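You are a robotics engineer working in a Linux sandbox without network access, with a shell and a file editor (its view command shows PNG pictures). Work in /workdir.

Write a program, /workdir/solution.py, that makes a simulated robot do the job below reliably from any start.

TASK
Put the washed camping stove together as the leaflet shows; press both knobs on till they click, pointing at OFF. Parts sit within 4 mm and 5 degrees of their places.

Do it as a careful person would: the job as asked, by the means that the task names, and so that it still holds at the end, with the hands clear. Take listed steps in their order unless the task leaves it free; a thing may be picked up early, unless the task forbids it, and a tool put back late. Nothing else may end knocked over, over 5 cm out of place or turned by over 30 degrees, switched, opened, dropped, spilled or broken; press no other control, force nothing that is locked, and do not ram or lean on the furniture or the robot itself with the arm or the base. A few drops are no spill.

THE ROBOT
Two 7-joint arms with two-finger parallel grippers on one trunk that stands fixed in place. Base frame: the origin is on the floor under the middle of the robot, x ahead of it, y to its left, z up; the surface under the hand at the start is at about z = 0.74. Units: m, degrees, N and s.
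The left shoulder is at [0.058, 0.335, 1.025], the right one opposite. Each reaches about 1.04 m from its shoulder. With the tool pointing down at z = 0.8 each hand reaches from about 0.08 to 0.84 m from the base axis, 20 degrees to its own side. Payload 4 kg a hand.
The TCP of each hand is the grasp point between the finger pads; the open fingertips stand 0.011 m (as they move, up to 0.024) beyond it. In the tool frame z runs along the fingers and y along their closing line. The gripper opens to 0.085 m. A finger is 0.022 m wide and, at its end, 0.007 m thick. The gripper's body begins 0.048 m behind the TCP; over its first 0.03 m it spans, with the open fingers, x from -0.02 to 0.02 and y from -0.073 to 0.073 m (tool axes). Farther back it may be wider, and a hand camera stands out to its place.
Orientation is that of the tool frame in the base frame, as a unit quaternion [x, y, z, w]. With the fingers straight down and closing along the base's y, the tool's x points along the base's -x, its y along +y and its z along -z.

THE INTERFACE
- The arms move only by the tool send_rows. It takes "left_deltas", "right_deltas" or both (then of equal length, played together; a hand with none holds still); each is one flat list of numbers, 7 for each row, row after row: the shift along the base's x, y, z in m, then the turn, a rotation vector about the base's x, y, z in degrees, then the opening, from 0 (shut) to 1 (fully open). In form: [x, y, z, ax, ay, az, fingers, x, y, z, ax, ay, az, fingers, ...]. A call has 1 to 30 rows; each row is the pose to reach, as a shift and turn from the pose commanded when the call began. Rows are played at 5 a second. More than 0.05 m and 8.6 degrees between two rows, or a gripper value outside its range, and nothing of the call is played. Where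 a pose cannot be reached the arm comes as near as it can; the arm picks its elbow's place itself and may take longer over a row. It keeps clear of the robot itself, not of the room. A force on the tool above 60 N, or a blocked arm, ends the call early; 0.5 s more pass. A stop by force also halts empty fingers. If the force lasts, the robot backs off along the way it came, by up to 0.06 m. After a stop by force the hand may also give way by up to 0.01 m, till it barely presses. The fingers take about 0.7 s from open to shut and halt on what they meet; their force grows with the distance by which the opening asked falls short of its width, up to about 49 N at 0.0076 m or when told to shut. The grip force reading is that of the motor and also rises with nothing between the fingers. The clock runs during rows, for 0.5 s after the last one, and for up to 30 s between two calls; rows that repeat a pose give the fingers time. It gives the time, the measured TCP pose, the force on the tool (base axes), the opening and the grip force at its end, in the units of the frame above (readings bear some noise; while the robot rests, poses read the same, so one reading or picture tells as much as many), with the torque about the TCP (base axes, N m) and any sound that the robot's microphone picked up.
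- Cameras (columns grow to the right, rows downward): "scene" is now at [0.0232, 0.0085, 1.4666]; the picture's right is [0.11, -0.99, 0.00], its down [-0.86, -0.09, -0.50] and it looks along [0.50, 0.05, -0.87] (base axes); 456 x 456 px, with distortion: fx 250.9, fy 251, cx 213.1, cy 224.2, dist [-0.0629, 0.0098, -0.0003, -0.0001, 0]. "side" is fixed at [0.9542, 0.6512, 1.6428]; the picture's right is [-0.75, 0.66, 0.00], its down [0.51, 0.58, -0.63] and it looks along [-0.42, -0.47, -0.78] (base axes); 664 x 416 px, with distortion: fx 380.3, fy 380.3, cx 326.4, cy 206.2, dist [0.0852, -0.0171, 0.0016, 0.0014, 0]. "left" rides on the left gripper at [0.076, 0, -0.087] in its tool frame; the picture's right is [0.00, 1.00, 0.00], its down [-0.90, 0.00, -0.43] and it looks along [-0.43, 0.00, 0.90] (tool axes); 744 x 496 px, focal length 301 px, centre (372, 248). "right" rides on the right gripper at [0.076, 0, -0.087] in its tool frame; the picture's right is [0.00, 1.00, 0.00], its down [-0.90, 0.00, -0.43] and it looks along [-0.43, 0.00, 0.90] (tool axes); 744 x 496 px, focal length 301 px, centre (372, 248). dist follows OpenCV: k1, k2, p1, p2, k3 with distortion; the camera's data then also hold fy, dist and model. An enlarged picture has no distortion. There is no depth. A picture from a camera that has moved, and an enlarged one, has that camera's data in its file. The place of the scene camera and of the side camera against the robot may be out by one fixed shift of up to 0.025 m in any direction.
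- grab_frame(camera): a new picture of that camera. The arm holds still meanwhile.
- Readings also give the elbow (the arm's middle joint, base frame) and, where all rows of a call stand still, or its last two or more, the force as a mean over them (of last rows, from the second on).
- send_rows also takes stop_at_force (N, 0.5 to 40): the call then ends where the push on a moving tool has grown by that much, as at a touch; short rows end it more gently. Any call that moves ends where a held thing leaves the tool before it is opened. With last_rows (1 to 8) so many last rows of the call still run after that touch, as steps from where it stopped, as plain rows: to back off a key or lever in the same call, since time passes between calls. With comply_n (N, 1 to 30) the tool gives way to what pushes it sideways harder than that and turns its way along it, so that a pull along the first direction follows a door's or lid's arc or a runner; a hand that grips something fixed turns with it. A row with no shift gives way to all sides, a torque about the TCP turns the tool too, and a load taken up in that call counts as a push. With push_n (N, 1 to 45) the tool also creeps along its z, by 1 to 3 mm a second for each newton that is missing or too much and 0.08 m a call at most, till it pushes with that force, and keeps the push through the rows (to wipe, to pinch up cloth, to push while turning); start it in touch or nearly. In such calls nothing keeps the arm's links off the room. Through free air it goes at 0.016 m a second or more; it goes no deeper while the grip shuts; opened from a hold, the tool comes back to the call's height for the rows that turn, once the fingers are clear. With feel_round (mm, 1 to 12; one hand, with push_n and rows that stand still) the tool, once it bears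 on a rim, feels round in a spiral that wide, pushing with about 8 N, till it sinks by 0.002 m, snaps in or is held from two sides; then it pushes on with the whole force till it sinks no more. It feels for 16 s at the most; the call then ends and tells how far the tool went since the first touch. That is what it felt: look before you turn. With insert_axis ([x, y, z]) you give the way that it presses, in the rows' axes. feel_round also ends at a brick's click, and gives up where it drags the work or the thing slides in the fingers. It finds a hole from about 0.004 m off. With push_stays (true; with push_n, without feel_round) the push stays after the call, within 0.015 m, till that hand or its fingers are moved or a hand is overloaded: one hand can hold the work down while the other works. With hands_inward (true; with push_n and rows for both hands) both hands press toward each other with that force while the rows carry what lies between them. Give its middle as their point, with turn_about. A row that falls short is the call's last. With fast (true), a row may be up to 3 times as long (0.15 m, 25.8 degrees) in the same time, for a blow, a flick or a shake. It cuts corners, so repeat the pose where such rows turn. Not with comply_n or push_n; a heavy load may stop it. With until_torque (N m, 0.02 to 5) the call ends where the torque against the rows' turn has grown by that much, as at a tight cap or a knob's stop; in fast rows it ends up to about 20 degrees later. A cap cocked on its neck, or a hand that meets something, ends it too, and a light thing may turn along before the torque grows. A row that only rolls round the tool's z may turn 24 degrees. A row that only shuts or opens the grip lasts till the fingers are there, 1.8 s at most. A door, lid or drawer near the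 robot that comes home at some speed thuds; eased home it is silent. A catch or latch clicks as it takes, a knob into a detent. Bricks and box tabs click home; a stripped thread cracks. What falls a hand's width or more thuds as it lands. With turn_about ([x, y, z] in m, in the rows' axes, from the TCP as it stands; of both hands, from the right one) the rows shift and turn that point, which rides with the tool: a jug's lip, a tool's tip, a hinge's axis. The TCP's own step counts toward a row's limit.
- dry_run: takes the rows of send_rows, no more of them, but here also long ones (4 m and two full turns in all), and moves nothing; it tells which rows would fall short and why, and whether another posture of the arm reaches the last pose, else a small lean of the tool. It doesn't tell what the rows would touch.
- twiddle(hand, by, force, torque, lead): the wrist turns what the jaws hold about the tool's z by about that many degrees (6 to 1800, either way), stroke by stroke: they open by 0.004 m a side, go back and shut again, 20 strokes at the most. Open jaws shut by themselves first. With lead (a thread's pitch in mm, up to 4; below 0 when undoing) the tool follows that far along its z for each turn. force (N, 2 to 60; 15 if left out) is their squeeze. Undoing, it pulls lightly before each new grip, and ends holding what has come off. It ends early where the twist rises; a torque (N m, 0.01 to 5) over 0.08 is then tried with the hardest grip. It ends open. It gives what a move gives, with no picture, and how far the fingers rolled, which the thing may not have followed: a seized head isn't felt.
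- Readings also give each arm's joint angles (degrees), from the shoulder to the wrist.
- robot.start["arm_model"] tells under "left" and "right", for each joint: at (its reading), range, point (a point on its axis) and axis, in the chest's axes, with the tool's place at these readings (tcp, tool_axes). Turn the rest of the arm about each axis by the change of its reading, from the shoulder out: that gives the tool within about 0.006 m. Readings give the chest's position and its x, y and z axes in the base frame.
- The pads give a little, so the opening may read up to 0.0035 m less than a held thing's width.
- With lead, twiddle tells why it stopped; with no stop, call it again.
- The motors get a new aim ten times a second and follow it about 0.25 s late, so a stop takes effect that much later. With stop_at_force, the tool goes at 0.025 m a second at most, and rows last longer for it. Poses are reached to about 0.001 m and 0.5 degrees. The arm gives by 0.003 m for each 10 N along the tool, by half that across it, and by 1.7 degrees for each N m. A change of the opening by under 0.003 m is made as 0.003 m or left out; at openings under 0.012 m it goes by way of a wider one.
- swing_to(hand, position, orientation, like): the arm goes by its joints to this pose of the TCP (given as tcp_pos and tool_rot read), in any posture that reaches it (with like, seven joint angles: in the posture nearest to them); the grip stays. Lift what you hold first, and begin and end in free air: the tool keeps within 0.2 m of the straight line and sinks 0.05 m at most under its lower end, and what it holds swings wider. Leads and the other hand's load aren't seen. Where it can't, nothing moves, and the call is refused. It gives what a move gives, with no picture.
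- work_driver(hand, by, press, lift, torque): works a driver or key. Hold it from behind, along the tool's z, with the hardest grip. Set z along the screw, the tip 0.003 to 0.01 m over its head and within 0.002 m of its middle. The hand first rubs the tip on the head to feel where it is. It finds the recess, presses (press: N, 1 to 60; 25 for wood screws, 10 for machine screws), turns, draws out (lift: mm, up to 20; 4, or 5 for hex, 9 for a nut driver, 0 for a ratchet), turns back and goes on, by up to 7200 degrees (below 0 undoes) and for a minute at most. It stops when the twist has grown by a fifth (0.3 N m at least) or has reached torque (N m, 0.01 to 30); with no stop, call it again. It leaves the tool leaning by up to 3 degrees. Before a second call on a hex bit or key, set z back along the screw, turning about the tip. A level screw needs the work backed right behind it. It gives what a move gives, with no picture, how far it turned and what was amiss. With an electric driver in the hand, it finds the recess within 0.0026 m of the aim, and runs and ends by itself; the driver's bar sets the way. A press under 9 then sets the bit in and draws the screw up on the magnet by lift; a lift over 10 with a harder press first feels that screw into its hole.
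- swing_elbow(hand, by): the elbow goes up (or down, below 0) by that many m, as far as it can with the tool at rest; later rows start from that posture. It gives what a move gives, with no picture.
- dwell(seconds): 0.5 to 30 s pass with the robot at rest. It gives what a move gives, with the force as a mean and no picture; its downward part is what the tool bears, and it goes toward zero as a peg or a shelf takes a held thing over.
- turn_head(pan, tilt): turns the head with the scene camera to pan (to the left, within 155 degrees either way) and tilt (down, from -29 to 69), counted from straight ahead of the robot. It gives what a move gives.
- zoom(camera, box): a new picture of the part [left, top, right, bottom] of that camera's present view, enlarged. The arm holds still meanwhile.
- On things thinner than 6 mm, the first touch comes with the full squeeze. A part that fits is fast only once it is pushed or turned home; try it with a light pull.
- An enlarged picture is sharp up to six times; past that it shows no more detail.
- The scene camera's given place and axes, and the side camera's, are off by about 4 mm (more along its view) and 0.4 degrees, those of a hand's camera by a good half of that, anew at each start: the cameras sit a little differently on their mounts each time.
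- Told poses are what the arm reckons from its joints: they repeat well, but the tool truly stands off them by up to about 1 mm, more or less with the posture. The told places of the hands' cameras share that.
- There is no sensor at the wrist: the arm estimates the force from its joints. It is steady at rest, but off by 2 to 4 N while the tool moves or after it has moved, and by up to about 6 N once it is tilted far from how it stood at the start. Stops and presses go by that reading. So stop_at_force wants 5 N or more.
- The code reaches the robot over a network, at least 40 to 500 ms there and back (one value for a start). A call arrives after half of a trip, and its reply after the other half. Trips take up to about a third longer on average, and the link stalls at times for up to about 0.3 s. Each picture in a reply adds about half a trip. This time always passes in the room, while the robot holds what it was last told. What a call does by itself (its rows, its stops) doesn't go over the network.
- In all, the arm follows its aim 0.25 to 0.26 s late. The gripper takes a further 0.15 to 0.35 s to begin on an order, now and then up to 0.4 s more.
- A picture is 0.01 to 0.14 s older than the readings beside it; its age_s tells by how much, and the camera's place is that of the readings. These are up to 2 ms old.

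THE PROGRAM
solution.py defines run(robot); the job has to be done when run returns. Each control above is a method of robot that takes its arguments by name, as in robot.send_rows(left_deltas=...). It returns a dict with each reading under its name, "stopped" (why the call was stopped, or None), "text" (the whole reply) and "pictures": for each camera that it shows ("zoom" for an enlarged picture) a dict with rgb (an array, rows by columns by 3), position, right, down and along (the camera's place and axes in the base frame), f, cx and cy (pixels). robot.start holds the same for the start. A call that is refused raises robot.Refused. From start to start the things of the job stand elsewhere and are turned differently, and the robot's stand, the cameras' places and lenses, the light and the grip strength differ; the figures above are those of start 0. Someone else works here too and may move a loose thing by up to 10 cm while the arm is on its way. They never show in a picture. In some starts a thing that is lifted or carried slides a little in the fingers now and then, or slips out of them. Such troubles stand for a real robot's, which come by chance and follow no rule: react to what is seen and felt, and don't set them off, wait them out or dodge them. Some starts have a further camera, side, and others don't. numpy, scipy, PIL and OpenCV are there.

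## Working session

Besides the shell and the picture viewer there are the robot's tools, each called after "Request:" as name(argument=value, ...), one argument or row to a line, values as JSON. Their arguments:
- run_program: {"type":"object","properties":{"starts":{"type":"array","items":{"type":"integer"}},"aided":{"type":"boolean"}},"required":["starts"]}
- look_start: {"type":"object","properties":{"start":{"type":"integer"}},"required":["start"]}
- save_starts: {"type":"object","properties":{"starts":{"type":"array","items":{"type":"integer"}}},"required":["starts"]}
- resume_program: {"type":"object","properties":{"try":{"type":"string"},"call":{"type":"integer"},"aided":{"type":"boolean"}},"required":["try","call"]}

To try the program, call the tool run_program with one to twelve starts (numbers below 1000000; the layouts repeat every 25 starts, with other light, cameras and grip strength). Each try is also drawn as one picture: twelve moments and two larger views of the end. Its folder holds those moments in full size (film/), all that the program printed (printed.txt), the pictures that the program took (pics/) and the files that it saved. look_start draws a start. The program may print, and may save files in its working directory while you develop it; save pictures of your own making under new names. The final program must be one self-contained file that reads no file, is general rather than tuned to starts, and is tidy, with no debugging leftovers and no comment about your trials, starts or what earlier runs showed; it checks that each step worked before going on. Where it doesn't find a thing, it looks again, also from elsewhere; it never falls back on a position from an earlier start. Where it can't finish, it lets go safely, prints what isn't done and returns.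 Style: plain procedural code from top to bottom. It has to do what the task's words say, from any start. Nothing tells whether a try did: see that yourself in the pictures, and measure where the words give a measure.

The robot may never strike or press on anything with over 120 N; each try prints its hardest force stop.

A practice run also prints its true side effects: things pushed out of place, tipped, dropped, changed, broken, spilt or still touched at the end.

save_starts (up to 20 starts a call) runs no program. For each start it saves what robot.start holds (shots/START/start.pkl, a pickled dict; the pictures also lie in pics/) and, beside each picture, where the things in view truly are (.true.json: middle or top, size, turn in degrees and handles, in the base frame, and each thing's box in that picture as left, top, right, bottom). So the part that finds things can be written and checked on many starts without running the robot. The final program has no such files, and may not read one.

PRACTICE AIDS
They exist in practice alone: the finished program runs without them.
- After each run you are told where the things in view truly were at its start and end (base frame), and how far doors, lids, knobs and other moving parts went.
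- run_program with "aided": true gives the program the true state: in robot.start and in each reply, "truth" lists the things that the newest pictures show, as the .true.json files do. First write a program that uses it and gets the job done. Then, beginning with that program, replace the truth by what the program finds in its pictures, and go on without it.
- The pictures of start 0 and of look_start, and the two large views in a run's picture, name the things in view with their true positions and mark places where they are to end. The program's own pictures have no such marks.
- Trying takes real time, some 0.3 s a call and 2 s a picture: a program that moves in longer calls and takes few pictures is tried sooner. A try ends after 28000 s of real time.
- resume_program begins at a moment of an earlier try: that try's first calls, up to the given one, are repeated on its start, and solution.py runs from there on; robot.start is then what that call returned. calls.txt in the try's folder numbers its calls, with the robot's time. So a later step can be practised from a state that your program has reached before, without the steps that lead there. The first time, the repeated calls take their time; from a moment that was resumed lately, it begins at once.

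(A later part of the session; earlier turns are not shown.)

```bash
cd /workdir && cat src/a_head.py src/b_kinds.py
```

```text
"""Put the camping stove together in the leaflet's order.

The order is: drip rings, burner bodies, flame rings, caps, pan supports, knobs, wind shields; the large burner is the
left one.  The hand cameras find each thing by matching its edges.  A part is measured before it is taken, in the
fingers and on its seat; one that has been moved or has slipped out is looked for, set upright and taken again.

Lengths are in millimetres and angles in degrees.  Poses are 4 x 4 matrices in the base frame; a part's own frame has
its origin in the middle of its underside.  The stove's frame lies on the deck, midway between the two jets.
"""
from types import SimpleNamespace as Record

import cv2
import numpy as np
from numpy.linalg import inv, norm
from scipy.spatial.transform import Rotation

HANDS = ("left", "right")
SIDE = {"left": 1, "right": -1}
SHOULDER = {hand: np.array([60.0, 330.0 * SIDE[hand], 1025.0]) for hand in HANDS}
UPPER_ARM, FOREARM, WRIST_TO_TCP = 421.0, 314.0, 309.5
REST_JOINTS = [-40, 10, 0, 95, 0, 75, 0]
FULL_OPENING = 85.0
CAMERA_PLACE = np.array([76.0, 0.0, -87.0])
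MOST_TRIES = 32
TABLE, DECK = 740.0, 798.0
JET_Y, SPINDLE_X, SPINDLE_Y, CHANNEL_X, CHANNEL_Y = 95.0, -104.0, 32.0, -10.0, 186.3

# What is known of the robot, the stove and the parts; filled by set_up.
world = Record()


class Trouble(Exception):
    """A step did not work out; the message tells how."""


# ---------------------------------------------------------------- geometry

def sin(angle):
    return np.sin(np.radians(angle))


def cos(angle):
    return np.cos(np.radians(angle))


def wrap(angle, period=360):
    return (angle + period / 2) % period - period / 2


def shift(x=0.0, y=0.0, z=0.0):
    pose = np.eye(4)
    pose[:3, 3] = x, y, z
    return pose


def turn(axis, angle):
    pose = np.eye(4)
    pose[:3, :3] = Rotation.from_euler(axis, angle, degrees=True).as_matrix()
    return pose


def frame(position, yaw=0.0):
    return shift(*position) @ turn("z", yaw)


def motion(step):
    """The pose made by a shift and a rotation vector; or many of them."""
    pose = np.tile(np.eye(4), (*step.shape[:-1], 1, 1))
    pose[..., :3, 3] = step[..., :3]
    pose[..., :3, :3] = Rotation.from_rotvec(step[..., 3:], degrees=True).as_matrix()
    return pose


def step_of(pose):
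    return np.r_[place_of(pose), Rotation.from_matrix(pose[:3, :3]).as_rotvec(degrees=True)]


def unit(vectors):
    return vectors / norm(vectors, axis=-1, keepdims=True)


def apply(pose, points):
    """Points (n x 3) moved by one pose or by each of many."""
    return points @ np.swapaxes(pose[..., :3, :3], -1, -2) + pose[..., None, :3, 3]


def place_of(pose):
    return pose[..., :3, 3]


def yaw_of(pose):
    return np.degrees(np.arctan2(pose[..., 1, 0], pose[..., 0, 0]))


def tilt_of(pose):
    return np.degrees(np.arccos(np.clip(pose[2, 2], -1, 1)))


def angle_between(a, b):
    return norm(step_of(inv(a) @ b)[3:])


def gap_between(a, b):
    """Level distance of two poses."""
    return norm(place_of(a)[:2] - place_of(b)[:2])


def stance(lean, roll=0.0):
    """The tool pointing down with its camera ahead, the fingers leaning forward."""
    return turn("x", roll) @ turn("y", -lean) @ turn("x", 180)


def heading_of(tool):
    """The tool's turn about the upright, its lean left aside."""
    return np.degrees(np.arctan2(tool[..., 0, 1] + tool[..., 1, 0], tool[..., 0, 0] - tool[..., 1, 1]))


def bearing(hand, position):
    offset = position - SHOULDER[hand]
    return np.degrees(np.arctan2(offset[..., 1], offset[..., 0]))


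def wrist_of(tool):
    return place_of(tool) - WRIST_TO_TCP * tool[..., :3, 2]


def tip_length(opening):
    """How far the fingertips stand beyond the TCP."""
    return np.sqrt(57.5 ** 2 - (opening / 2 - 5.65) ** 2) - 33.0


# ---------------------------------------------------------------- what the things look like

UP, DOWN, OUT, IN = (0, 1), (0, -1), (1, 0), (-1, 0)
ANY, DARK, WARM, PALE, STEEL = range(5)


def circle(radius, z, face=UP, count=48):
    """A round edge, seen where the face (outward, upward) is turned to the camera.

    Each row holds a point, the edge's direction there and two normals.  An edge shows where just one of these is
    turned to the camera; the second is zero except on a flank.
    """
    angle = (np.arange(count) + 0.5) * 360 / count
    out, up = np.c_[cos(angle), sin(angle), 0 * angle], np.array([0, 0, 1])
    return np.stack([radius * out + z * up, np.cross(up, out), face[0] * out + face[1] * up, 0 * out], axis=1)


def line(start, end, count, face=(0, 0, 1), next_face=(0, 0, 0)):
    way = np.subtract(end, start, dtype=float)
    return np.array([[start + (i + 0.5) / count * way, unit(way), face, next_face] for i in range(count)])


def drum(radius, bottom, top, count=48):
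    """The outline of an upright cylinder."""
    return np.vstack([circle(radius, top, IN, count), circle(radius, bottom, OUT, count)])


def moved(pose, edges):
    edges = edges @ pose[:3, :3].T
    edges[:, 0] += place_of(pose)
    return edges


def flank(radius, bottom, top):
    """The straight sides of an upright cylinder's outline."""
    faces = (cos(10), sin(10), 0), (cos(10), -sin(10), 0)
    edge = line((radius, 0, bottom), (radius, 0, top), int((top - bottom) / 3) + 2, *faces)
    return np.vstack([moved(turn("z", angle), edge) for angle in range(0, 360, 20)])


def make_shape(edges, paint, spots, balance=0.0):
    """The edges of a thing, and some spots on it that have the given paint.

    With balance, edges that run across most of the others count for more.
    """
    return Record(edges=np.vstack(edges), paint=paint, spots=np.vstack(spots)[:, 0], balance=balance)


def drip_shape():
    edges = [circle(56.7, 14.3, UP, 72), circle(53.55, 13.8, UP, 72), circle(27.9, 1)]
    return make_shape(edges, STEEL, [circle(36, 2, UP, 12)])


def body_shape(radius):
    edges = [circle(radius - 1.05, 20), circle(radius - 0.1, 1, OUT), circle(15.9, 20), circle(10.4, 13.5, UP, 24),
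             circle(10.4, 0, IN, 24)]
    return make_shape(edges, STEEL, [circle(radius / 2 + 7.5, 20, UP, 12)])


def flame_shape(radius):
    edges = [drum(radius - 0.1, 5.6, 16), circle(12.9, 16, UP, 36)]
    return make_shape(edges, WARM, [circle(radius / 2 + 5, 16, UP, 12)])


def slots_shape(radius):
    """The slots that run outward at the rim of a flame ring's top."""
    slot = line((radius - 3, 0, 16), (radius - 1, 0, 16), 1)
    return make_shape([moved(turn("z", angle), slot) for angle in range(0, 360, 3)], ANY, [slot])


def cap_shape(radius):
    edges = [circle(radius, 12.1, UP, 64), circle(radius, 5.6, OUT, 64)]
    return make_shape(edges, DARK, [circle(radius - 5, 12, UP, 9), circle(6, 15, UP, 3)])


def knob_shape():
    edges = [circle(14.05, 21, UP, 24), circle(17.9, -0.3, OUT), circle(15.5, 19.3, IN)]
    return make_shape(edges, DARK, [circle(10, 21, UP, 12)])


def pointer_shape():
    """The pale line on a knob; it points at OFF when it runs along the stove's x."""
    edges = [line((2, 1.42 * side, 21), (12.5, 1.42 * side, 21), 16) for side in (1, -1)]
    return make_shape(edges + [line((1, -1, 21), (1, 1, 21), 4)], PALE, [line((3, 0, 21), (13, 0, 21), 6)])


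def pan_shape():
    edges = [drum(68.05, 0, 6.9, 96), circle(61, 6.9, OUT, 96), circle(61, 0, IN, 96)]
    return make_shape(edges, DARK, [circle(64.5, 3, UP, 24)])


def arms_shape():
    """The four arms of a pan support."""
    arm = np.vstack([line((27, 2.5 * side, z), (57, 2.5 * side, z), 8, (0, way * side, 0))
                     for side in (1, -1) for z, way in ((54.7, -1), (49, 1))]
                    + [line((24.5, -1.5, z), (24.5, 1.5, z), 3, (way, 0, 0)) for z, way in ((54.7, 1), (49, -1))]
                    + [line((68, -1.2, 49.7), (68, 1.2, 49.7), 5, (-1, 0, 0))])
    spins, spots = [turn("z", angle) for angle in range(0, 360, 90)], line((26, 0, 52), (64, 0, 52), 4)
    return make_shape([moved(spin, arm) for spin in spins], DARK, [moved(spin, spots) for spin in spins])


def sheet_shape():
    """A wind shield; its ends show only from the side."""
    edges = [line((-54, 1.2 * side, 84.6), (54, 1.2 * side, 84.6), 16, (0, -side, 0.05)) for side in (1, -1)]
    for end in (1, -1):
        for side in (1, -1):
            edges += [line((75 * end, 0, 30), (75 * end, 0, 64), 6, (0, side, -0.2)),
                      line((59 * end, 0, 83), (73 * end, 0, 69), 5, (0, side, -0.2))]
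    return make_shape(edges, ANY, [line((-50, 0, 60), (50, 0, 60), 4)])


def stand_shape():
    """A wind shield in its wooden stand."""
    edges = [sheet_shape().edges]
    for side in (1, -1):
        edges += [line((-84, 18.2 * side, 24.5), (84, 18.2 * side, 24.5), 20, (0, side, 0.3)),
                  line((-84, 18.2 * side, -4), (84, 18.2 * side, -4), 20, (0, side, -0.1)),
                  line((84.2 * side, -18, 24.5), (84.2 * side, 18, 24.5), 12, (-side, 0, 0)),
                  line((84.2 * side, -18, -4), (84.2 * side, 18, -4), 12, (side, 0, 0))]
    return make_shape(edges, WARM, [line((-80, y, 20), (80, y, 20), 6) for y in (-11, 11)])


def plate_shape():
    """The whole outline of a wind shield."""
    corners = np.array([(-75, 0, 0), (75, 0, 0), (75, 0, 67.5), (57.5, 0, 85), (-57.5, 0, 85), (-75, 0, 67.5)])
    edges = [line(start, end, int(norm(end - start) / 7) + 5, (0, side, 0))
             for start, end in zip(corners, np.roll(corners, 1, axis=0)) for side in (1, -1)]
    return make_shape(edges, STEEL, [line((-60, 0, z), (60, 0, z), 4) for z in (15, 70)], 0.9)


def solid_shape(paint, bottom, top, *circles):
    """A small round part as it shows from any side: its two outer rims (radius, z), and the circles on its faces."""
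    rims = [(*bottom, DOWN), (*bottom, OUT), (*top, OUT), (*top, UP)]
    edges = [circle(radius, z, face, int(1.6 * radius) + 6) for radius, z, face in rims + list(circles)]
    edges.append(flank(top[0], bottom[1] + 2 * (bottom[0] - top[0]), top[1]))
    return make_shape(edges, paint, [circle(0.75 * top[0], (bottom[1] + top[1]) / 2, UP, 12)], 0.9)


def jet_shape():
    edges = [circle(25.5, 5, UP, 64), circle(8.05, 18.2, UP, 32), circle(9.9, 16.3, IN, 32)]
    return make_shape(edges, WARM, [circle(17, 5, UP, 12)])


def spindle_shape():
    edges = [drum(8.95, 0, 2, 36), circle(2, 14, UP, 16), circle(3, 13, IN, 16)]
    return make_shape(edges, WARM, [circle(6.5, 2, UP, 8)])


def channel_shape():
    """The slotted rail that takes a wind shield."""
    sides = [line((-76, y * side, z), (76, y * side, z), 24, face) for side in (1, -1)
             for y, z, face in ((5.7, 22.2, (0, -side, 0)), (2.4, 22.2, (0, 0, 1)), (5.7, -0.4, (0, side, 0)))]
    ends = [line((x * side, -y, z), (x * side, y, z), 8, face) for side in (1, -1)
            for x, y, z, face in ((80.3, 5, 22.2, (-side, 0, 0)), (76.4, 1.5, 22.2, (0, 0, 1)),
                                  (80.3, 5, -0.4, (side, 0, 0)))]
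    spots = [line((-76, 4.6 * side, 22), (76, 4.6 * side, 22), 8) for side in (1, -1)]
    spots += [line((79 * side, -4, 22), (79 * side, 4, 22), 4) for side in (1, -1)]
    return make_shape(sides + ends, DARK, spots)


def stove_shape():
    burner = np.vstack([drum(26.9, 0.3, 3.6), circle(71.3, 4.6, UP, 64)])
    edges, spots = [], []
    for side in (1, -1):
        channel = shift(CHANNEL_X, CHANNEL_Y * side)
        edges += [moved(shift(0, JET_Y * side), burner), moved(channel, channel_shape().edges[::2]),
                  moved(shift(SPINDLE_X, SPINDLE_Y * side), drum(8.8, -0.5, 1.9, 24))]
        spots.append(moved(channel, line((-76, 0, 15), (76, 0, 15), 12)))
    return make_shape(edges, DARK, spots)


def finger_shape(opening):
    """The two pads as the hand's camera sees them, in the tool frame."""
    ends = [((-11, 0, -28), (-11, 0, -7)), ((-6, 0, 0), (6, 0, 0)), ((9.56, 1, -1.44), (9.56, 6, -1.44)),
            ((11, 6.5, -34), (11, 6.5, -6)), ((11, 1.43, -34), (11, 1.43, -6)), ((11, 2, -37.5), (11, 6, -37.5)),
            ((0, 0, -25), (0, 0, -4))]
    ends = np.add(ends, (0, opening / 2, tip_length(opening)))
    pads = [[line(*pair * (1, side, 1), 10, (1, 0, 0)) for pair in ends] for side in (1, -1)]
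    return make_shape(pads[0][:-1] + pads[1][:-1], DARK, [pad[-1] for pad in pads])


def make_kind(name, count, outline, radius, height, width, holds, seat, entry, solid=None, marks=None, gap=6,
              symmetry=10, grip_step=10):
    """A kind of part.

    outline, marks: the shapes that show its place and its turn; solid: the one that shows it when it has tumbled;
    width: what the fingers span when they hold it; holds: where the fingertips take it (x, y, z, roll); seat: its
    height above the deck when it is on; entry: how far it sinks from first meeting the stove; gap: the room left
    beside each finger; symmetry, grip_step: the steps in which it may be turned on its seat and in the hand.
    """
    shape = Record(**{**vars(outline), "edges": np.vstack([outline.edges, marks.edges])}) if marks else outline
    return Record(name=name, count=count, outline=outline, marks=marks, shape=shape, solid=solid or shape,
                  radius=radius, height=height, width=width, holds=holds, seat=seat, entry=entry, gap=gap,
                  symmetry=symmetry, grip_step=grip_step)


SIZES = (("large", 28), ("small", 20))
DRIP = make_kind("drip ring", 2, drip_shape(), radius=57, height=14, width=4,
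                 holds=[(0, 52.8, 7, -9), (0, -52.8, 7, 9)], seat=0, entry=14, gap=5)
BODIES = [make_kind(size + " burner body", 1, body_shape(r), radius=r, height=20, width=2 * r,
                    holds=[(0, 0, 6, 0)], seat=5, entry=13,
                    solid=solid_shape(STEEL, (r - 0.1, 0), (r - 0.5, 19.7), (15.9, 20, UP), (10.4, 13.5, UP),
                                      (10.4, 0, DOWN)))
          for size, r in SIZES]
FLAMES = [make_kind(size + " flame ring", 1, flame_shape(r + 1), radius=r + 1, height=16, width=2 * r + 2,
                    holds=[(0, 0, 6.5, 0)], seat=19, entry=6,
                    solid=solid_shape(WARM, (r + 0.9, 5.6), (r + 0.9, 16), (12.9, 16, UP), (15.4, 0, DOWN),
                                      (12.9, 0, DOWN)))
          for size, r in SIZES]
CAPS = [make_kind(size + " burner cap", 1, cap_shape(r + 2), radius=r + 2, height=15, width=2 * r + 4,
                  holds=[(0, 0, 6, 0)], seat=29, entry=6,
                  solid=solid_shape(DARK, (r + 2, 5.6), (r + 2, 12.1), (12.4, 0, DOWN)))
        for size, r in SIZES]
PAN = make_kind("pan support", 2, pan_shape(), radius=68.5, height=56, width=4.5,
                holds=[(-50, 0, 38, 0)], seat=0, entry=15, marks=arms_shape(), gap=8, symmetry=90, grip_step=90)
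KNOB = make_kind("knob", 2, knob_shape(), radius=18, height=21, width=31.5,
                 holds=[(0, 0, 6, 0)], seat=3, entry=11, marks=pointer_shape(), symmetry=360,
                 solid=solid_shape(DARK, (17.9, 0), (15.4, 20.3), (3.3, 0, DOWN)))
SHIELD = make_kind("wind shield", 2, stand_shape(), radius=75, height=85, width=3,
                   holds=[(0, 0, 63, 0)], seat=0, entry=24, solid=plate_shape(), gap=8, symmetry=180, grip_step=180)
KINDS = [DRIP, *BODIES, *FLAMES, *CAPS, PAN, KNOB, SHIELD]
STOVE, JET, SPINDLE, CHANNEL, SHEET = stove_shape(), jet_shape(), spindle_shape(), channel_shape(), sheet_shape()
TABLE_EDGE = make_shape([line((0, -550, 0), (0, 550, 0), 110)], ANY, [line((0, -500, 0), (0, 500, 0), 10)])
SHIELD_CORNER = (-56, 0, 58, 0)

# Pressing on a lying shield is planned like carrying a part of no size.
SHUT_TIPS = make_kind("shut fingertips", 0, plate_shape(), radius=0, height=0, width=0,
                      holds=[(0, 0, 3, 0)], seat=0, entry=0, gap=0, symmetry=360)
SPREAD_TIPS = make_kind("spread fingertips", 0, plate_shape(), radius=0, height=0, width=FULL_OPENING,
                        holds=[(0, 0, 3, 0)], seat=0, entry=0, gap=0, symmetry=360, grip_step=180)


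def middle_of(kind, pose):
    return place_of(pose @ shift(z=kind.height / 2))


def heights_of(kind, pose):
    """The heights of the points of a part, for one pose or for each of many."""
    return pose[..., 2, :3] @ kind.solid.edges[::3, 0].T + pose[..., 2, 3:]


def turned_over(kind):
    return shift(z=kind.height) @ turn("x", 180)


def laid_flat(pose):
    """The pose of a shield that lies on the table, nearest to the given one."""
    middle = frame((*middle_of(SHIELD, pose)[:2], TABLE + 1.5), yaw_of(pose))
    return middle @ turn("x", np.copysign(90, pose[2, 1])) @ shift(z=-SHIELD.height / 2)


def can_roll(kind):
    return kind.radius < 50


def upright_on_table(pose):
    return pose[2, 3] < TABLE + 12 and tilt_of(pose) < 10
```

```bash
cd /workdir && cat src/c_motion.py src/e_plan.py
```

```text
# ---------------------------------------------------------------- moving

def tool_pose(hand):
    pose = shift(*np.multiply(world.reading[hand + "_tcp_pos"], 1000))
    pose[:3, :3] = Rotation.from_quat(world.reading[hand + "_tool_rot"]).as_matrix()
    return pose


def grip_width(hand):
    return world.reading[hand + "_grip_width"] * 1000


def push_on(hand):
    return world.reading[hand + "_force"][2]


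def play(paths, **options):
    """Send the rows that lead each hand through its list of poses."""
    for hand, poses in paths.items():
        start, numbers = tool_pose(hand), []
        for pose in poses:
            rotation = Rotation.from_matrix(pose[:3, :3] @ start[:3, :3].T).as_rotvec(degrees=True)
            numbers += [*(place_of(pose) - place_of(start)) / 1000, *rotation, world.opening[hand] / FULL_OPENING]
        options[hand + "_deltas"] = [float(number) for number in numbers]
    try:
        world.reading = world.robot.send_rows(**options)
    except world.robot.Refused as refusal:
        raise Trouble(f"a move was refused: {refusal}") from refusal
    return world.reading["stopped"]


def way_to(hand, goals, pace):
    """Poses from here through the goals, one for each row.

    The hand turns the way that its last joint allows.  Where it leans far, it turns about the wrist.
    """
    start, poses = tool_pose(hand), []
    likely = bearing(hand, wrist_of(start))
    if abs(wrap(heading_of(start) - likely)) > 150:
        likely += world.wrist_sense[hand] * world.reading[hand + "_joint angles"][6]
    first = likely + wrap(heading_of(start) - likely)
    for goal in goals:
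        ahead = bearing(hand, wrist_of(goal)) if angle_between(start, goal) > 5 else first
        last = ahead + wrap(heading_of(goal) - ahead)
        own = (turn("z", -first) @ start)[:3, :3]
        change = Rotation.from_matrix((turn("z", -last) @ goal)[:3, :3] @ own.T).as_rotvec(degrees=True)
        arm = WRIST_TO_TCP if max(start[2, 2], goal[2, 2]) > -0.6 else 0
        pivot, angle = place_of(start @ shift(z=-arm)), np.hypot(norm(change), last - first)
        step = place_of(goal @ shift(z=-arm)) - pivot
        count = max((norm(step) + arm * np.radians(angle)) / pace, angle / 6.5)
        count = int(np.ceil(1.2 * count - 0.2)) if count > 1 else 1
        for t in np.arange(1, count + 1) / count:
            t -= 0.2 * np.sin(2 * np.pi * t) / (2 * np.pi)
            pose = frame(pivot + t * step, first + t * (last - first))
            pose[:3, :3] = pose[:3, :3] @ Rotation.from_rotvec(t * change, degrees=True).as_matrix() @ own
            poses.append(pose @ shift(z=arm))
        start, first = goal, last
    return poses + poses[-1:]


def check_arrival(hand, goal, within):
    """Where the arm has fallen short, note the place of its wrist, so that later plans keep away from there."""
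    if norm(place_of(tool_pose(hand)) - place_of(goal)) > within:
        world.awkward[hand].append(wrist_of(goal))
        raise Trouble(f"the {hand} arm fell short of its goal")


def travel(goals, pace=38.0, **options):
    """Take the hands through their goals."""
    ways = {hand: way_to(hand, goals[hand], pace) for hand in goals}
    for first in range(0, max(len(way) for way in ways.values()), 24):
        parts = {hand: way[first:first + 24] or way[-1:] for hand, way in ways.items()}
        length = max(len(part) for part in parts.values())
        stopped = play({hand: part + part[-1:] * (length - len(part)) for hand, part in parts.items()}, **options)
        if stopped:
            raise Trouble(stopped)
        for hand, part in parts.items():
            check_arrival(hand, part[-1], 25)


def move(hand, *goals, pace=38.0):
    travel({hand: goals}, pace)


def settle(hand, goal, within):
    """Go the last bit to the goal."""
    for _ in range(3):
        if gap_between(tool_pose(hand), goal) < within:
            return
        move(hand, goal)
    check_arrival(hand, goal, 4)


def feel_along(hand, step, force, pace=4.0):
    """Shift by the step, or till something is met; tells whether it was."""
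    start = tool_pose(hand)
    count = int(np.clip(np.ceil(norm(step) / pace), 1, 30))
    poses = [shift(*step * (row + 1) / count) @ start for row in range(count)]
    return bool(play({hand: poses}, stop_at_force=force))


def feel_down(hand, depth, force, pace=4.0):
    return feel_along(hand, np.array([0, 0, -depth]), force, pace)


def set_grip(hand, opening):
    world.opening[hand] = min(opening, FULL_OPENING)
    play({hand: [tool_pose(hand)] * 3})


def gripper_points(opening):
    """Points on the outside of the hand, in the tool frame."""
    half, tip = opening / 2, tip_length(opening)
    layers = [(tip, 11, half + 7.5), (tip - 7, 11, half + 10), (tip - 12, 11, half + 14), (tip - 24, 11, half + 14),
              (tip - 36, 15, half + 18), (tip - 46, 19, half + 36), (-45, 20, max(half + 36, 55)),
              (-70, 20, 66 + half / 4), (-97, 20, 66 + half / 4), (-125, 39, 39), (-190, 46, 46), (-260, 46, 46)]
    points = [(x * a, y * side, z) for z, x, y in layers for a in (-1, 0, 1) for side in (-1, 1)]
    points += [(x, half * side, tip) for x in (-11, 11) for side in (-1, 1)]
    points += [(x, y, z) for x, z in ((66, -95), (103, -100), (103, -128), (-57, -96), (-57, -136)) for y in (-19, 19)]
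    points += [(90, y, z) for z in (-150, -195) for y in (-46, 0, 46)]
    return np.array(points, float)


def cruising_height():
    """The height at which hands and carried parts clear everything, also if a part slides in the fingers."""
    tops = [heights_of(part.kind, part.pose).max() for part in world.parts if part.pose is not None]
    return max(tops + [TABLE + 89]) + 25


def sag_of(hand, tool):
    """How far the hand, or the part that it holds, would hang below cruising height in this pose."""
    lowest = apply(tool, gripper_points(world.opening[hand]))[:, 2].min()
    if world.carried and world.carried.hand == hand:
        lowest = min(lowest, heights_of(world.carried.part.kind, tool @ world.carried.held).min())
    return cruising_height() - lowest


def aloft(hand, tool):
    return shift(z=sag_of(hand, tool)) @ tool


def rise(hand, extra=0.0):
    """Straight up to cruising height, or so much higher."""
    goal = shift(z=extra) @ aloft(hand, tool_pose(hand))
    # After a push the arm's aim lies lower than the hand, so the first try may end short.
    for _ in range(2):
        if goal[2, 3] - tool_pose(hand)[2, 3] > 2:
            stopped = play({hand: way_to(hand, [goal], 25.0)})
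            if stopped:
                raise Trouble(stopped)


def cross_to(hand, goal, pace=38.0):
    """Over the table to the goal.

    The hand passes in front of the leaflet, the wrist in front of its shoulder, and higher up if it dips as it turns.
    """
    start, goals = tool_pose(hand), []
    if world.stove is not None and abs(start[1, 3] - goal[1, 3]) > 60:
        limit = world.stove[0, 3] + 20
        goals = [shift(x=limit - end[0, 3]) @ end for end in (start, goal) if end[0, 3] > limit + 30]
    spans = [norm(wrist_of(pose) - SHOULDER[hand]) for pose in way_to(hand, [*goals, goal], pace)]
    if min(spans) < min(spans[0], spans[-1], 320) - 10:
        goals = [shift(x=390 - wrist_of(end)[0]) @ end for end in (start, goal) if wrist_of(end)[0] < 360]
    sag = max(sag_of(hand, pose) for pose in way_to(hand, [*goals, goal], pace))
    if sag > 8:
        goals = [shift(z=sag) @ pose for pose in (start, *goals, goal)]
    move(hand, *goals, goal, pace=pace)


def rest_pose(hand):
    return frame((330, 560 * SIDE[hand], 1050), 35 * SIDE[hand]) @ stance(0)


def park(hand):
    if gap_between(tool_pose(hand), rest_pose(hand)) > 30:
        rise(hand, 40)
        cross_to(hand, rest_pose(hand))


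def unwind(hand):
    """Bring the arm back to its usual posture if its shoulder or wrist has wound itself up."""
    joints, goal = world.reading[hand + "_joint angles"], rest_pose(hand)
    if abs(joints[0]) > 120 or joints[1] < -5 or abs(joints[2]) > 100 or abs(joints[4]) > 110 or joints[5] < 0:
        park(hand)
        try:
            world.reading = world.robot.swing_to(hand=hand, position=(place_of(goal) / 1000).tolist(), like=REST_JOINTS,
                                                 orientation=Rotation.from_matrix(goal[:3, :3]).as_quat().tolist())
        except world.robot.Refused as refusal:
            print(f"The {hand} arm keeps its posture: {refusal}")


def get_ready(hand):
    """Clear the table's air of the other hand, and lift this one to cruising height."""
    park("left" if hand == "right" else "right")
    unwind(hand)
    rise(hand, 10)


# ---------------------------------------------------------------- choosing a grasp

def seat_of(part):
    x, y = {KNOB.name: (SPINDLE_X, SPINDLE_Y), SHIELD.name: (CHANNEL_X, CHANNEL_Y)}.get(part.kind.name, (0, JET_Y))
    return world.stove @ frame((x, y * part.side, part.kind.seat), 45 if part.kind is PAN else 0)


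def on_stove(poses, margin=0.0):
    x, y, _ = np.moveaxis(place_of(inv(world.stove) @ poses), -1, 0)
    return (np.abs(x + 23) < 106 + margin) & (np.abs(y) < 195 + margin)


def obstacles(handled, spot):
    """Upright boxes with round corners, as (pose, half length, half width, corner radius, top); with the radius below
    zero, thin rings.

    The handled part is left out, and so is all that it is meant to sit on at the given spot.
    """
    boxes = []
    for side in (1, -1):
        boxes += [(world.stove @ shift(CHANNEL_X, CHANNEL_Y * side), 82, 7, 0, DECK + 24),
                  (world.stove @ shift(0, JET_Y * side), 0, 0, 10, DECK + 18),
                  (world.stove @ shift(SPINDLE_X, SPINDLE_Y * side), 0, 0, 3, DECK + 14)]
    for part in world.parts:
        if part is not handled and part.pose is not None:
            size = (75, 5, 0) if part.kind is SHIELD else (0, 0, -55) if part.kind is DRIP else (0, 0, part.kind.radius)
            top = heights_of(part.kind, part.pose).max() + 1
            boxes.append((frame(middle_of(part.kind, part.pose), yaw_of(part.pose)), *size, top))
    boxes = [box for box in boxes if gap_between(box[0], spot) > 6]
    stands = [part.home for part in world.parts if part.kind is SHIELD and part.home is not None]
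    boxes += [(stand, 84, 18, 0, TABLE + 30) for stand in stands]
    return boxes + [(world.stove @ shift(-23), 106, 195, 0, DECK)]


def leaflet_zone():
    """Boxes that fill the room behind the stove where the leaflet leans; it does not reach where a part has stood."""
    edges = world.leaflet_edges
    for part in world.parts:
        if part.pose is not None:
            x, y, _ = place_of(inv(world.stove) @ part.pose)
            if x + part.kind.radius > 190:
                side = 1 if y > 0 else -1
                edges[side] = min(edges[side], abs(y) - part.kind.radius - 15)
    middle, width = (edges[1] - edges[-1]) / 2, (edges[1] + edges[-1]) / 2
    return [(world.stove @ shift(250 + 17 * step, middle), 100, width, 0, TABLE + 35 * (step + 1)) for step in range(8)]


def room_to(box, points):
    """For each set of points, the least distance to the box; below zero inside it."""
    pose, length, width, radius, top = box
    flat = np.abs((points[..., :2] - pose[:2, 3]) @ turn("z", yaw_of(pose))[:2, :2]) - (length, width)
    beside = norm(np.maximum(flat, 0), axis=-1) + np.minimum(flat.max(axis=-1), 0)
    beside = beside - radius if radius >= 0 else np.abs(beside + radius) - 2
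    return np.maximum(beside, 2.5 * (points[..., 2] - top)).min(axis=-1)


def room_at(spots, handled):
    """For each spot, the distance to the nearest thing other than the handled part."""
    return np.min([room_to(box, spots[..., None, :]) for box in obstacles(handled, shift())], axis=0)


def crowding(tools, opening, boxes):
    """A cost for each tool pose that grows as the hand comes close to anything."""
    points = apply(tools, gripper_points(opening))
    off_table = np.maximum(10 * (points[..., 2] - TABLE - 1), world.table_edge - points[..., 0]).min(axis=-1)
    rooms = np.array([room_to(box, points) for box in boxes] + [off_table])
    cost = np.where(rooms < 1, np.inf, (np.maximum(10 - rooms, 0) / 3) ** 2).sum(axis=0)
    return cost + (np.maximum(10 - np.min([room_to(box, points) for box in leaflet_zone()], axis=0), 0) / 5) ** 2


def strain(hand, tools):
    """A cost for each tool pose that grows toward the limits of the arm."""
    wrist, pointing = wrist_of(tools), tools[:, :3, 2]
    span, chord = norm(wrist - SHOULDER[hand], axis=1), unit(wrist - SHOULDER[hand])
    ahead = bearing(hand, wrist)
    twist = np.abs(wrap(heading_of(tools) - ahead))
    knee = np.arccos(np.clip((FOREARM ** 2 + span ** 2 - UPPER_ARM ** 2) / (2 * FOREARM * span), -1, 1))
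    slope = np.arcsin(chord[:, 2]) - knee
    forearm = np.c_[np.cos(slope) * cos(ahead), np.cos(slope) * sin(ahead), np.sin(slope)]
    bend = np.degrees(np.arccos(np.clip(np.sum(forearm * pointing, axis=1), -1, 1)))
    across = np.maximum(-SIDE[hand] * ahead - 30, 0)
    cost = (twist / 80) ** 2 + (np.maximum(np.abs(span - 490) - 180, 0) / 25) ** 2 + (across / 20) ** 2
    # The wrist keeps away from the trunk, and the forearm does not go round it.
    cost += (np.maximum(290 - np.hypot(wrist[:, 0], np.maximum(SIDE[hand] * wrist[:, 1], 0)), 0) / 6) ** 2
    # The elbow stands out opposite to where the tool points; beyond the table's ends it could meet a wall.
    outward = unit(np.cross(chord, np.cross(chord, pointing)))
    elbow_y = wrist[:, 1] + FOREARM * (np.sin(knee) * outward[:, 1] - np.cos(knee) * chord[:, 1])
    cost += (np.maximum(np.abs(elbow_y - world.stove[1, 3]) - 680, 0) / 10) ** 2
    for place in world.awkward[hand]:
        cost += np.maximum(80 - norm(wrist - place, axis=1), 0)
    return np.where((span < 718) & (span > 265) & (twist < 140) & (bend < 105), cost, np.inf)


def effort(hand, tools, pose, height):
    """The greater strain of holding a part at this pose and of lifting it to this height, for each tool pose."""
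    raised = tools.copy()
    raised[:, 2, 3] += height - np.minimum(apply(tools, gripper_points(20))[..., 2].min(axis=1), pose[2, 3])
    return np.maximum(strain(hand, tools), strain(hand, raised))


def grasps_for(kind, first_tilt, last_tilt):
    """The ways to hold a part that goes from one tilt to another, each with the tool's pose in the part's frame."""
    holds, leans, faces = kind.holds, range(0, 46, 5), [np.eye(4)]
    if first_tilt > 10 and kind is SHIELD:
        holds, leans = holds + [SHIELD_CORNER], range(0, 76, 5)
    elif first_tilt > 10:
        leans = sorted(range(-60, 61, 5), key=abs)
        if can_roll(kind) and first_tilt + last_tilt > 240:
            faces = [turned_over(kind)]
        elif can_roll(kind) and first_tilt + last_tilt > 110:
            leans = leans[:11]
            faces = [shift(z=kind.height / 2) @ turn("y", angle) @ shift(z=-14) for angle in (90, -90)]
    return [Record(hold=(x, y, z), lean=abs(lean),
                   grasp=face @ shift(x, y, z) @ stance(lean, roll) @ shift(8 * sin(lean), 0, -tip_length(kind.width)))
            for lean in leans for face in faces for x, y, z, roll in holds]


def plan(part, start, goal, tilt=0.0, kind=None):
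    """The cheapest way to take the part at the start and put it down at the goal, tipped by the tilt; or None.

    It names the hand, the tool's pose in the part's frame, and the turn that the part gets against the goal.
    """
    kind, best, limit, height = kind or part.kind, None, 60, cruising_height()
    angles = np.arange(0, 360, 10)
    spins = np.array([turn("z", angle) for angle in angles])
    fitting = ((angles[:, None] - angles) % kind.symmetry == 0) & (angles[:, None] % kind.grip_step == 0)
    tip = shift(z=-heights_of(kind, turn("y", tilt)).min() if tilt else 0) @ turn("y", tilt)
    round_start, round_goal = obstacles(part, start), obstacles(part, goal)
    for option in grasps_for(kind, tilt_of(start), abs(tilt)):
        taking, putting = start @ spins @ option.grasp, goal @ spins @ tip @ option.grasp
        costs = np.where(fitting, option.lean / 8 + (option.lean / 25) ** 4, np.inf)
        costs = np.array([costs + effort(hand, taking, start, height)[:, None] + effort(hand, putting, goal, height)
                          for hand in HANDS])
        if costs.min() < limit:
            costs += np.max([crowding(taking @ shift(z=-back), kind.width + 2 * kind.gap, round_start)
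                             for back in ((0,) if tilt_of(start) < 10 else (0, 22, 45))], axis=0)[:, None]
            costs += crowding(putting, kind.width + 2 * min(kind.gap, 4), round_goal)
        if costs.min() < limit:
            limit, (arm, first, last) = costs.min(), np.unravel_index(costs.argmin(), costs.shape)
            best = Record(cost=limit, part=part, hand=HANDS[arm], hold=option.hold, lean=option.lean,
                          grasp=spins[first] @ option.grasp, goal=goal, spin=spins[last] @ tip @ inv(spins[first]))
    return best


def cheapest(ways):
    return min(filter(None, ways), key=lambda way: way.cost, default=None)


def clear_spot(part):
    """A place on the table with much room round it, before the shoulder on the part's side."""
    xs, ys = np.arange(world.table_edge + 80, world.stove[0, 3], 20), world.stove[1, 3] + np.arange(-460, 461, 20)
    spots = np.array([(x, y, TABLE) for x in xs for y in ys])
    remoteness = norm(spots[:, :2] - (560, np.copysign(330, part.pose[1, 3])), axis=1)
    return spots[np.argmax(np.minimum(room_at(spots, part), 140) - remoteness / 10)]


def plan_rescue(part):
    """The way to put a stray part on a clear spot: upright if the hand can turn so far, else as nearly so as it can."""
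    spot, ways = frame(clear_spot(part)), []
    for tilt in (0, 40, -40, 75, -75, 180) if can_roll(part.kind) else (0,):
        way = plan(part, part.pose, spot, tilt) if -30 < tilt_of(part.pose) - abs(tilt) < 120 else None
        if way:
            way.cost += abs(tilt) / 4
            ways.append(way)
    return cheapest(ways)


def plan_overhang(part):
    """Where at the table's front edge, and turned by how much, a hand can best take a lying shield."""
    middle, options = middle_of(SHIELD, part.pose), []
    upward = np.degrees(np.arctan2(part.pose[1, 2], part.pose[0, 2]))
    for angle in (0, wrap(110 - upward), wrap(-110 - upward)):
        for y in world.stove[1, 3] + np.arange(-540, 541, 60):
            place = np.array([world.table_edge + 24, y, middle[2]])
            way = plan(part, frame(place, angle) @ shift(*-middle) @ laid_flat(part.pose), seat_of(part))
            if way:
                toil = abs(y - middle[1]) / 150 + abs(angle) / 20 + (3 if angle else 0)
                options.append(Record(cost=way.cost + toil, place=place, angle=angle))
    return cheapest(options)


def plan_slide(part, place):
    """The level shifts by which a lying shield gets past everything to the place, or a good stretch toward it."""
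    points, boxes, options = apply(part.pose, SHIELD.solid.edges[::3, 0]), obstacles(part, shift()), []
    forward, along, _ = np.clip(place - middle_of(SHIELD, part.pose), -450, 450)
    for aside in (*range(-100, 101, 20), along):
        steps = np.array([(0, 0, 0), (0, aside, 0), (forward, aside, 0), (forward, along, 0)])
        track = np.concatenate([np.linspace(a, b, int(norm(b - a) / 10) + 1) for a, b in zip(steps, steps[1:])])
        rubbing = sum(np.maximum(8 - room_to(box, points + track[:, None]), 0).sum() for box in boxes)
        options.append(Record(cost=2 * rubbing + len(track), steps=steps[1:]))
    return cheapest(options).steps
```

```bash
cd /workdir && cat src/d_pic.py
```

```text
# ---------------------------------------------------------------- pictures

def take_picture(hand, spot=None, radius=0.0):
    """The hand camera's whole view, or an enlarged one of so much round a spot."""
    tool, camera = tool_pose(hand), world.camera[hand]
    if spot is None:
        shot = world.robot.grab_frame(camera=hand)["pictures"][hand]
    else:
        local = apply(inv(tool @ camera.mount), spot[None])[0]
        half = camera.size / camera.size[1] * np.clip(camera.focus * radius / local[2], 42, camera.size[1] / 2 - 1)
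        middle = np.clip(camera.size / 2 + camera.focus * local[:2] / local[2], half, camera.size - half)
        shot = world.robot.zoom(camera=hand, box=[int(v) for v in (*middle - half, *middle + half)])["pictures"]["zoom"]
    return prepare(shot, hand, tool, grip_width(hand))


def prepare(shot, hand, tool, opening):
    """A picture with its camera's data, and with a map of where the fingers leave it free."""
    colour = cv2.GaussianBlur(shot["rgb"].astype(np.float32), (0, 0), 0.8)
    picture = Record(hand=hand, tool=tool, pose=tool @ world.camera[hand].mount, focus=shot["f"], colour=colour,
                     centre=np.array([shot["cx"], shot["cy"]]), size=np.array(colour.shape[1::-1]), layers={})
    picture.free = np.pad(np.ones(np.subtract(colour.shape[:2], 6), np.float32), 3)
    half, tip = opening / 2, tip_length(opening)
    pieces = ([(11.5, half - 0.5, half + 7.5, tip), (11.5, half - 0.5, half + 7.5, tip - 38)],
              [(8.5, half, half + 11, tip - 7), (8.5, half, half + 16, tip - 14), (13, half, half + 18, tip - 38)],
              [(20, half - 1, half + 14, tip - 44), (15, half, half + 32, tip - 46), (20, 0, 66 + half / 4, -82)])
    for side in (1, -1):
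        for piece in pieces:
            corners = np.array([(x * a, y * side, z) for x, *ys, z in piece for y in ys for a in (1, -1)])
            cv2.fillConvexPoly(picture.free, cv2.convexHull(project(picture, apply(tool, corners)).astype(np.int32)), 0)
    return picture


def project(picture, points):
    return to_pixels(picture, apply(inv(picture.pose), points))


def to_pixels(picture, local):
    return picture.centre - 0.5 + picture.focus * local[..., :2] / np.maximum(local[..., 2:], 10)


def pixel_size(picture, points):
    """How many millimetres a pixel covers at these points."""
    return max(np.median((points - place_of(picture.pose)) @ picture.pose[:3, 2]), 10) / picture.focus


def sample(image, pixels):
    return cv2.remap(image, pixels.astype(np.float32), None, cv2.INTER_LINEAR)


def warmth_of(colour):
    return np.log((colour[..., 0] + 15) / (colour[..., 2] + 15))


def edges_in(colour):
    """For each pixel a complex number: how clear an edge it has, and twice the direction across it."""
    levels = np.log(colour + 15)
    slope = (cv2.Sobel(levels, -1, 1, 0) + 1j * cv2.Sobel(levels, -1, 0, 1)) / 8
    return (slope ** 2).mean(axis=2) / ((np.abs(slope) ** 2).mean(axis=2) + 0.014 ** 2)


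def layers_of(picture, shrink):
    """The picture made smaller, as layers: the share of each paint, then its edges with their directions doubled."""
    if shrink not in picture.layers:
        colour, free = (cv2.resize(image, None, fx=1 / shrink, fy=1 / shrink, interpolation=cv2.INTER_AREA)
                        for image in (picture.colour, picture.free))
        edges = edges_in(cv2.GaussianBlur(colour, (0, 0), 0.8) if shrink > 1 else colour)
        bright = np.log(colour + 15).mean(axis=2)
        bright -= np.percentile(bright[free >= np.median(free)], 70)
        warm = np.clip((warmth_of(colour) - world.camera[picture.hand].tint - 0.1) / 0.1, 0, 1)
        dark = np.clip((-0.3 - bright) / 0.25, 0, 1) * (1 - warm)
        layers = np.dstack([np.ones_like(free), dark, warm, 1 - dark - warm, 1 - warm, edges.real, edges.imag])
        picture.layers[shrink] = np.pad(layers * (free > 0.99)[..., None], ((1, 1), (1, 1), (0, 0))).astype(np.float32)
    return picture.layers[shrink]


# ---------------------------------------------------------------- matching shapes to pictures

def facing(edges, eyes):
    """Which of the edges are turned to a camera at this place in the shape's own frame, or to each of many."""
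    first, second = (eyes @ edges[:, face].T > (edges[:, 0] * edges[:, face]).sum(axis=1) for face in (2, 3))
    return first != second


def agreement(shape, picture, poses, grain, stride=1):
    """For each pose, how well the shape's edges and paint show in the picture: about 1 at best, about 0 by chance."""
    points, ways, *_ = np.moveaxis(shape.edges[::stride].astype(np.float32), 1, 0)
    views = (inv(picture.pose) @ poses).astype(np.float32)
    shrink = int(np.clip(round(0.6 * grain / pixel_size(picture, place_of(poses))), 1, 12))
    layers = layers_of(picture, shrink)

    def read(pixels):
        cells = np.clip((pixels + 0.5) / shrink + 1, 0, np.subtract(layers.shape[1::-1], 1)).astype(int)
        return layers[cells[..., 1], cells[..., 0]]

    shown = facing(shape.edges[::stride], -np.einsum("kij,ki->kj", views[:, :3, :3], place_of(views)))
    pixels = to_pixels(picture, apply(views, points))
    way = (to_pixels(picture, apply(views, points + ways)) - pixels) @ (1, 1j) + 1e-9
    way = (way / np.abs(way)) ** 2
    usual = (way * shown).sum(axis=1, keepdims=True) / (shown.sum(axis=1, keepdims=True) + 1)
    weights = shown / (1 + shape.balance * (way * usual.conj()).real)
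    found, spots = read(pixels) * weights[..., None], read(to_pixels(picture, apply(views, shape.spots)))
    edges = -(found[..., -2] * way.real + found[..., -1] * way.imag).sum(axis=1)
    edges /= np.maximum(found[..., ANY].sum(axis=1), 0.6 * weights.sum(axis=1) + 1)
    paint = (spots[..., shape.paint].sum(axis=1) + 0.25) / (spots[..., ANY].sum(axis=1) + 0.5)
    return edges * (0.25 + 0.75 * paint)


def edge_offsets(picture, edges, reach):
    """The visible edge points, the ways across them, how far along these the picture has its edge, and how clearly."""
    eye = place_of(picture.pose)
    points, ways, *_ = np.moveaxis(edges, 1, 0)
    across = unit(np.cross(ways, points - eye))
    size = pixel_size(picture, points)
    reach = max(reach, 1.5 * size)
    count = int(np.ceil(reach / size)) + 2
    offsets = size * np.arange(-count, count + 1)
    pixels = project(picture, points[:, None] + offsets[:, None] * across[:, None])
    along = (project(picture, points + size * ways) - project(picture, points))[:, None]
    profile = sum(sample(picture.colour, pixels + step * along) for step in (-1.5, 0, 1.5)) / 3
    slope = np.sqrt(((profile[:, 2:] - profile[:, :-2]) ** 2).mean(axis=2)) / 2
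    before, middle, after = slope[:, :-2], slope[:, 1:-1], slope[:, 2:]
    contrast = middle / (profile[:, 2:-2].mean(axis=2) + 15) * ((middle >= before) & (middle > after))
    best = np.arange(len(points)), (np.sqrt(contrast) * np.exp(-(offsets[2:-2] / reach) ** 2)).argmax(axis=1)
    before, middle, after = before[best], middle[best], after[best]
    fraction = np.clip((before - after) / np.minimum(before - 2 * middle + after, -1e-6), -1, 1) / 2
    offset = offsets[2:-2][best[1]] + size * fraction
    seen = sample(picture.free, pixels[:, [count - 3, count + 3]]).min(axis=1) > 0.99
    seen &= facing(edges, eye)
    return points[seen], across[seen], offset[seen], np.clip(contrast[best] / 0.02 - 0.3, 0, 1)[seen], size


def refine(shape, picture, pose, spread, reach, prior):
    """The pose at which the shape's edges lie best on those of the picture, and the share of them that do.

    The spread tells how far it may differ from the prior pose, along and about its own axes.
    """
    spread = np.array(spread, float)
    for narrowing in (1, 1, 0.7, 0.5, 0.4, 0.3, 0.25, 0.2):
        points, across, offset, trust, size = edge_offsets(picture, moved(pose, shape.edges), reach * narrowing)
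        levers = np.radians(np.cross(points - place_of(pose), across))
        rows = spread * np.c_[across @ pose[:3, :3], levers @ pose[:3, :3]]
        weight = trust / (1 + (offset / max(reach * narrowing / 2, 0.7 * size)) ** 2) ** 2 / (0.3 ** 2 + size ** 2)
        drift = step_of(inv(prior) @ pose) / np.maximum(spread, 1e-3) * (spread > 0)
        step = np.linalg.solve(np.eye(6) + rows.T @ (weight[:, None] * rows), rows.T @ (weight * offset) - drift)
        pose = pose @ motion(spread * step)
    hits = (trust > 0.3) & (np.abs(offset) < 0.35 + size)
    return pose, hits.sum() / max(len(hits), 0.25 * len(shape.edges))


def poses_round(middle, reach, step, turns=(0,)):
    """A level grid of poses round the given one, each with these turns."""
    xs, ys = (step * np.arange(-(extent // step), extent // step + 1) for extent in np.broadcast_to(reach, 2))
    poses = np.tile(np.array([middle @ turn("z", angle) for angle in turns]), (len(xs), len(ys), 1, 1, 1))
    poses[..., 0, 3] += xs[:, None, None]
    poses[..., 1, 3] += ys[:, None]
    return poses.reshape(-1, 4, 4)


def scatter(pose, spread, count):
    """Poses strewn round the given one, some close by and some as far as the spread suggests."""
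    steps = np.random.default_rng(0).normal(size=(count, 6)) * np.linspace(0, 1.3, count)[:, None] ** 0.5
    return pose @ motion(steps * spread)


def best_poses(shape, pictures, poses, grain, count, apart):
    """So many of the poses that agree best with the pictures and are not close to each other, with their scores."""
    def score(some, stride=1):
        return np.mean([agreement(shape, picture, some, grain, stride) for picture in pictures], axis=0)

    if len(poses) > 3000:
        stride = max(len(shape.edges) // 30, 1)
        rough = np.concatenate([score(poses[first:first + 10000], stride) for first in range(0, len(poses), 10000)])
        poses = poses[np.argsort(-rough)[:1200]]
    scores, chosen = score(poses), []
    while len(chosen) < count and scores.max() > -1:
        chosen.append(Record(pose=poses[scores.argmax()], score=scores.max(), picture=pictures[0]))
        scores[norm(place_of(poses) - place_of(chosen[-1].pose), axis=1) < apart] = -1
    return chosen


def sweep(shape, picture, level, grain, turns=(0,)):
    """The poses on a level plane, all over the picture, at which the shape's main rim shows best."""
    rims = shape.edges[np.abs(shape.edges[:, 1, 2]) < 0.1]
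    heights = rims[:, 0, 2]
    alike = np.abs(heights[:, None] - heights) < 2.6
    points, ways, *_ = np.moveaxis(rims[alike[np.argmax(alike.sum(axis=1) + heights / 100)]], 1, 0)
    xs, ys = (grain * np.arange(-(reach // grain), reach // grain + 1) for reach in (260, 320))
    ray = picture.pose[:3, :3] @ (0, -0.3, 1)
    middle = place_of(picture.pose) + ray * (level - picture.pose[2, 3]) / ray[2]
    places = middle + np.dstack([*np.meshgrid(xs, ys), np.zeros((len(ys), len(xs)))])
    pixels = project(picture, places + (0, 0, points[:, 2].mean()))
    colour = cv2.GaussianBlur(picture.colour, (0, 0), grain / 4)
    field = edges_in(sample(colour, pixels)) * cv2.erode(sample(picture.free, pixels), None)
    half, peaks = int(norm(points[:, :2], axis=1).max() / grain) + 2, []
    for angle in turns:
        spin = np.exp(1j * np.radians(angle))
        cells = np.rint(points[:, :2] @ (1, 1j) * spin / grain + half * (1 + 1j))
        pattern = np.zeros((2 * half + 1, 2 * half + 1), complex)
        np.add.at(pattern, (cells.imag.astype(int), cells.real.astype(int)), (ways[:, :2] @ (1, 1j) * spin) ** 2)
        score = -sum(cv2.filter2D(part(field).astype(np.float32), -1, part(pattern), borderType=cv2.BORDER_CONSTANT)
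                     for part in (np.real, np.imag)) / len(points)
        top = (score == cv2.dilate(score, np.ones((5, 5)))) & (score > 0.1)
        peaks += [(value, place, angle) for value, place in zip(score[top], places[top])]
    peaks.sort(key=lambda peak: -peak[0])
    return np.array([frame(place, angle) for _, place, angle in peaks[:60]] + [shift(*middle)])


def locate(shape, picture, poses, grain, spread, prior=None):
    """The best fit that starts from one of the poses.  Its quality is near 1 when the thing is plainly there."""
    fits = best_poses(shape, [picture], poses, grain, 4, 1.6 * grain)
    for fit in fits:
        fit.pose, share = refine(shape, picture, fit.pose, spread, 1.4 * grain, fit.pose if prior is None else prior)
        fit.quality = (share + agreement(shape, picture, fit.pose[None], grain)[0]) / 2
        fit.drift = 0 if prior is None else norm(step_of(inv(prior) @ fit.pose) / np.where(spread, spread, np.inf))
    return max(fits, key=lambda fit: fit.quality - 0.01 * fit.drift ** 2)


def add_turn(kind, fit, grain, spread):
    """The fit of a round outline, with the turn that the marks on the part show."""
    if kind.marks is None:
        return fit
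    turns = wrap(np.arange(72) * kind.symmetry / 72, kind.symmetry)
    turned = best_poses(kind.marks, [fit.picture], poses_round(fit.pose, 0, 1, turns), grain, 1, 1)[0]
    return locate(kind.shape, fit.picture, turned.pose[None], grain, (*spread[:5], 10))


def pin_down(kind, picture, pose, reach, grain):
    """The fit of a part that stands level within this reach of the pose."""
    turns = np.arange(-6, 6.1, 1.5) if kind is SHIELD else (0,)
    spread = (reach, reach, 0.4, 0, 0, 10 if kind is SHIELD else 0)
    fit = locate(kind.outline, picture, poses_round(pose, reach, grain, turns), grain, spread)
    return add_turn(kind, fit, grain, spread)


def pin_loosely(kind, picture, pose, spread, in_hand=False):
    """The fit of a part that may also lie higher, lower or tilted."""
    # A shield may be out of its stand, and a pan support's ring runs together with the stove's rim.
    plain = SHEET if kind is SHIELD else PAN.marks if kind is PAN and not in_hand else None
    spread = (*spread, 2 if plain else 0)
    fit = locate(plain or kind.outline, picture, scatter(pose, spread, 3000), 1.2, spread, pose)
    return fit if plain else add_turn(kind, fit, 1.2, spread)


def pin_tumbled(kind, picture, pose):
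    """The fit of a part in any attitude.  Of a small part's two ways up, that one wins which explains more edges."""
    spread = (3, 3, 3, 6, 6, 0) if can_roll(kind) else (3, 3, 3, 3, 3, 0 if kind is DRIP else 3)
    middle = shift(z=kind.height / 2)
    fits = [locate(kind.solid, picture, scatter(guess @ middle, spread, 3000) @ inv(middle), 1.2, spread, guess)
            for guess in (pose, pose @ turned_over(kind))[:1 + can_roll(kind)]]
    chance = 0.63 * max(fit.quality for fit in fits)
    for fit in fits:
        eye = place_of(inv(fit.pose) @ picture.pose)
        fit.support = facing(kind.solid.edges, eye).sum() * (fit.quality - chance)
        if kind in FLAMES:
            slots = slots_shape(kind.radius)
            fit.support += facing(slots.edges, eye).sum() * agreement(slots, picture, fit.pose[None], 1.2)[0]
    return max(fits, key=lambda fit: fit.support)
```

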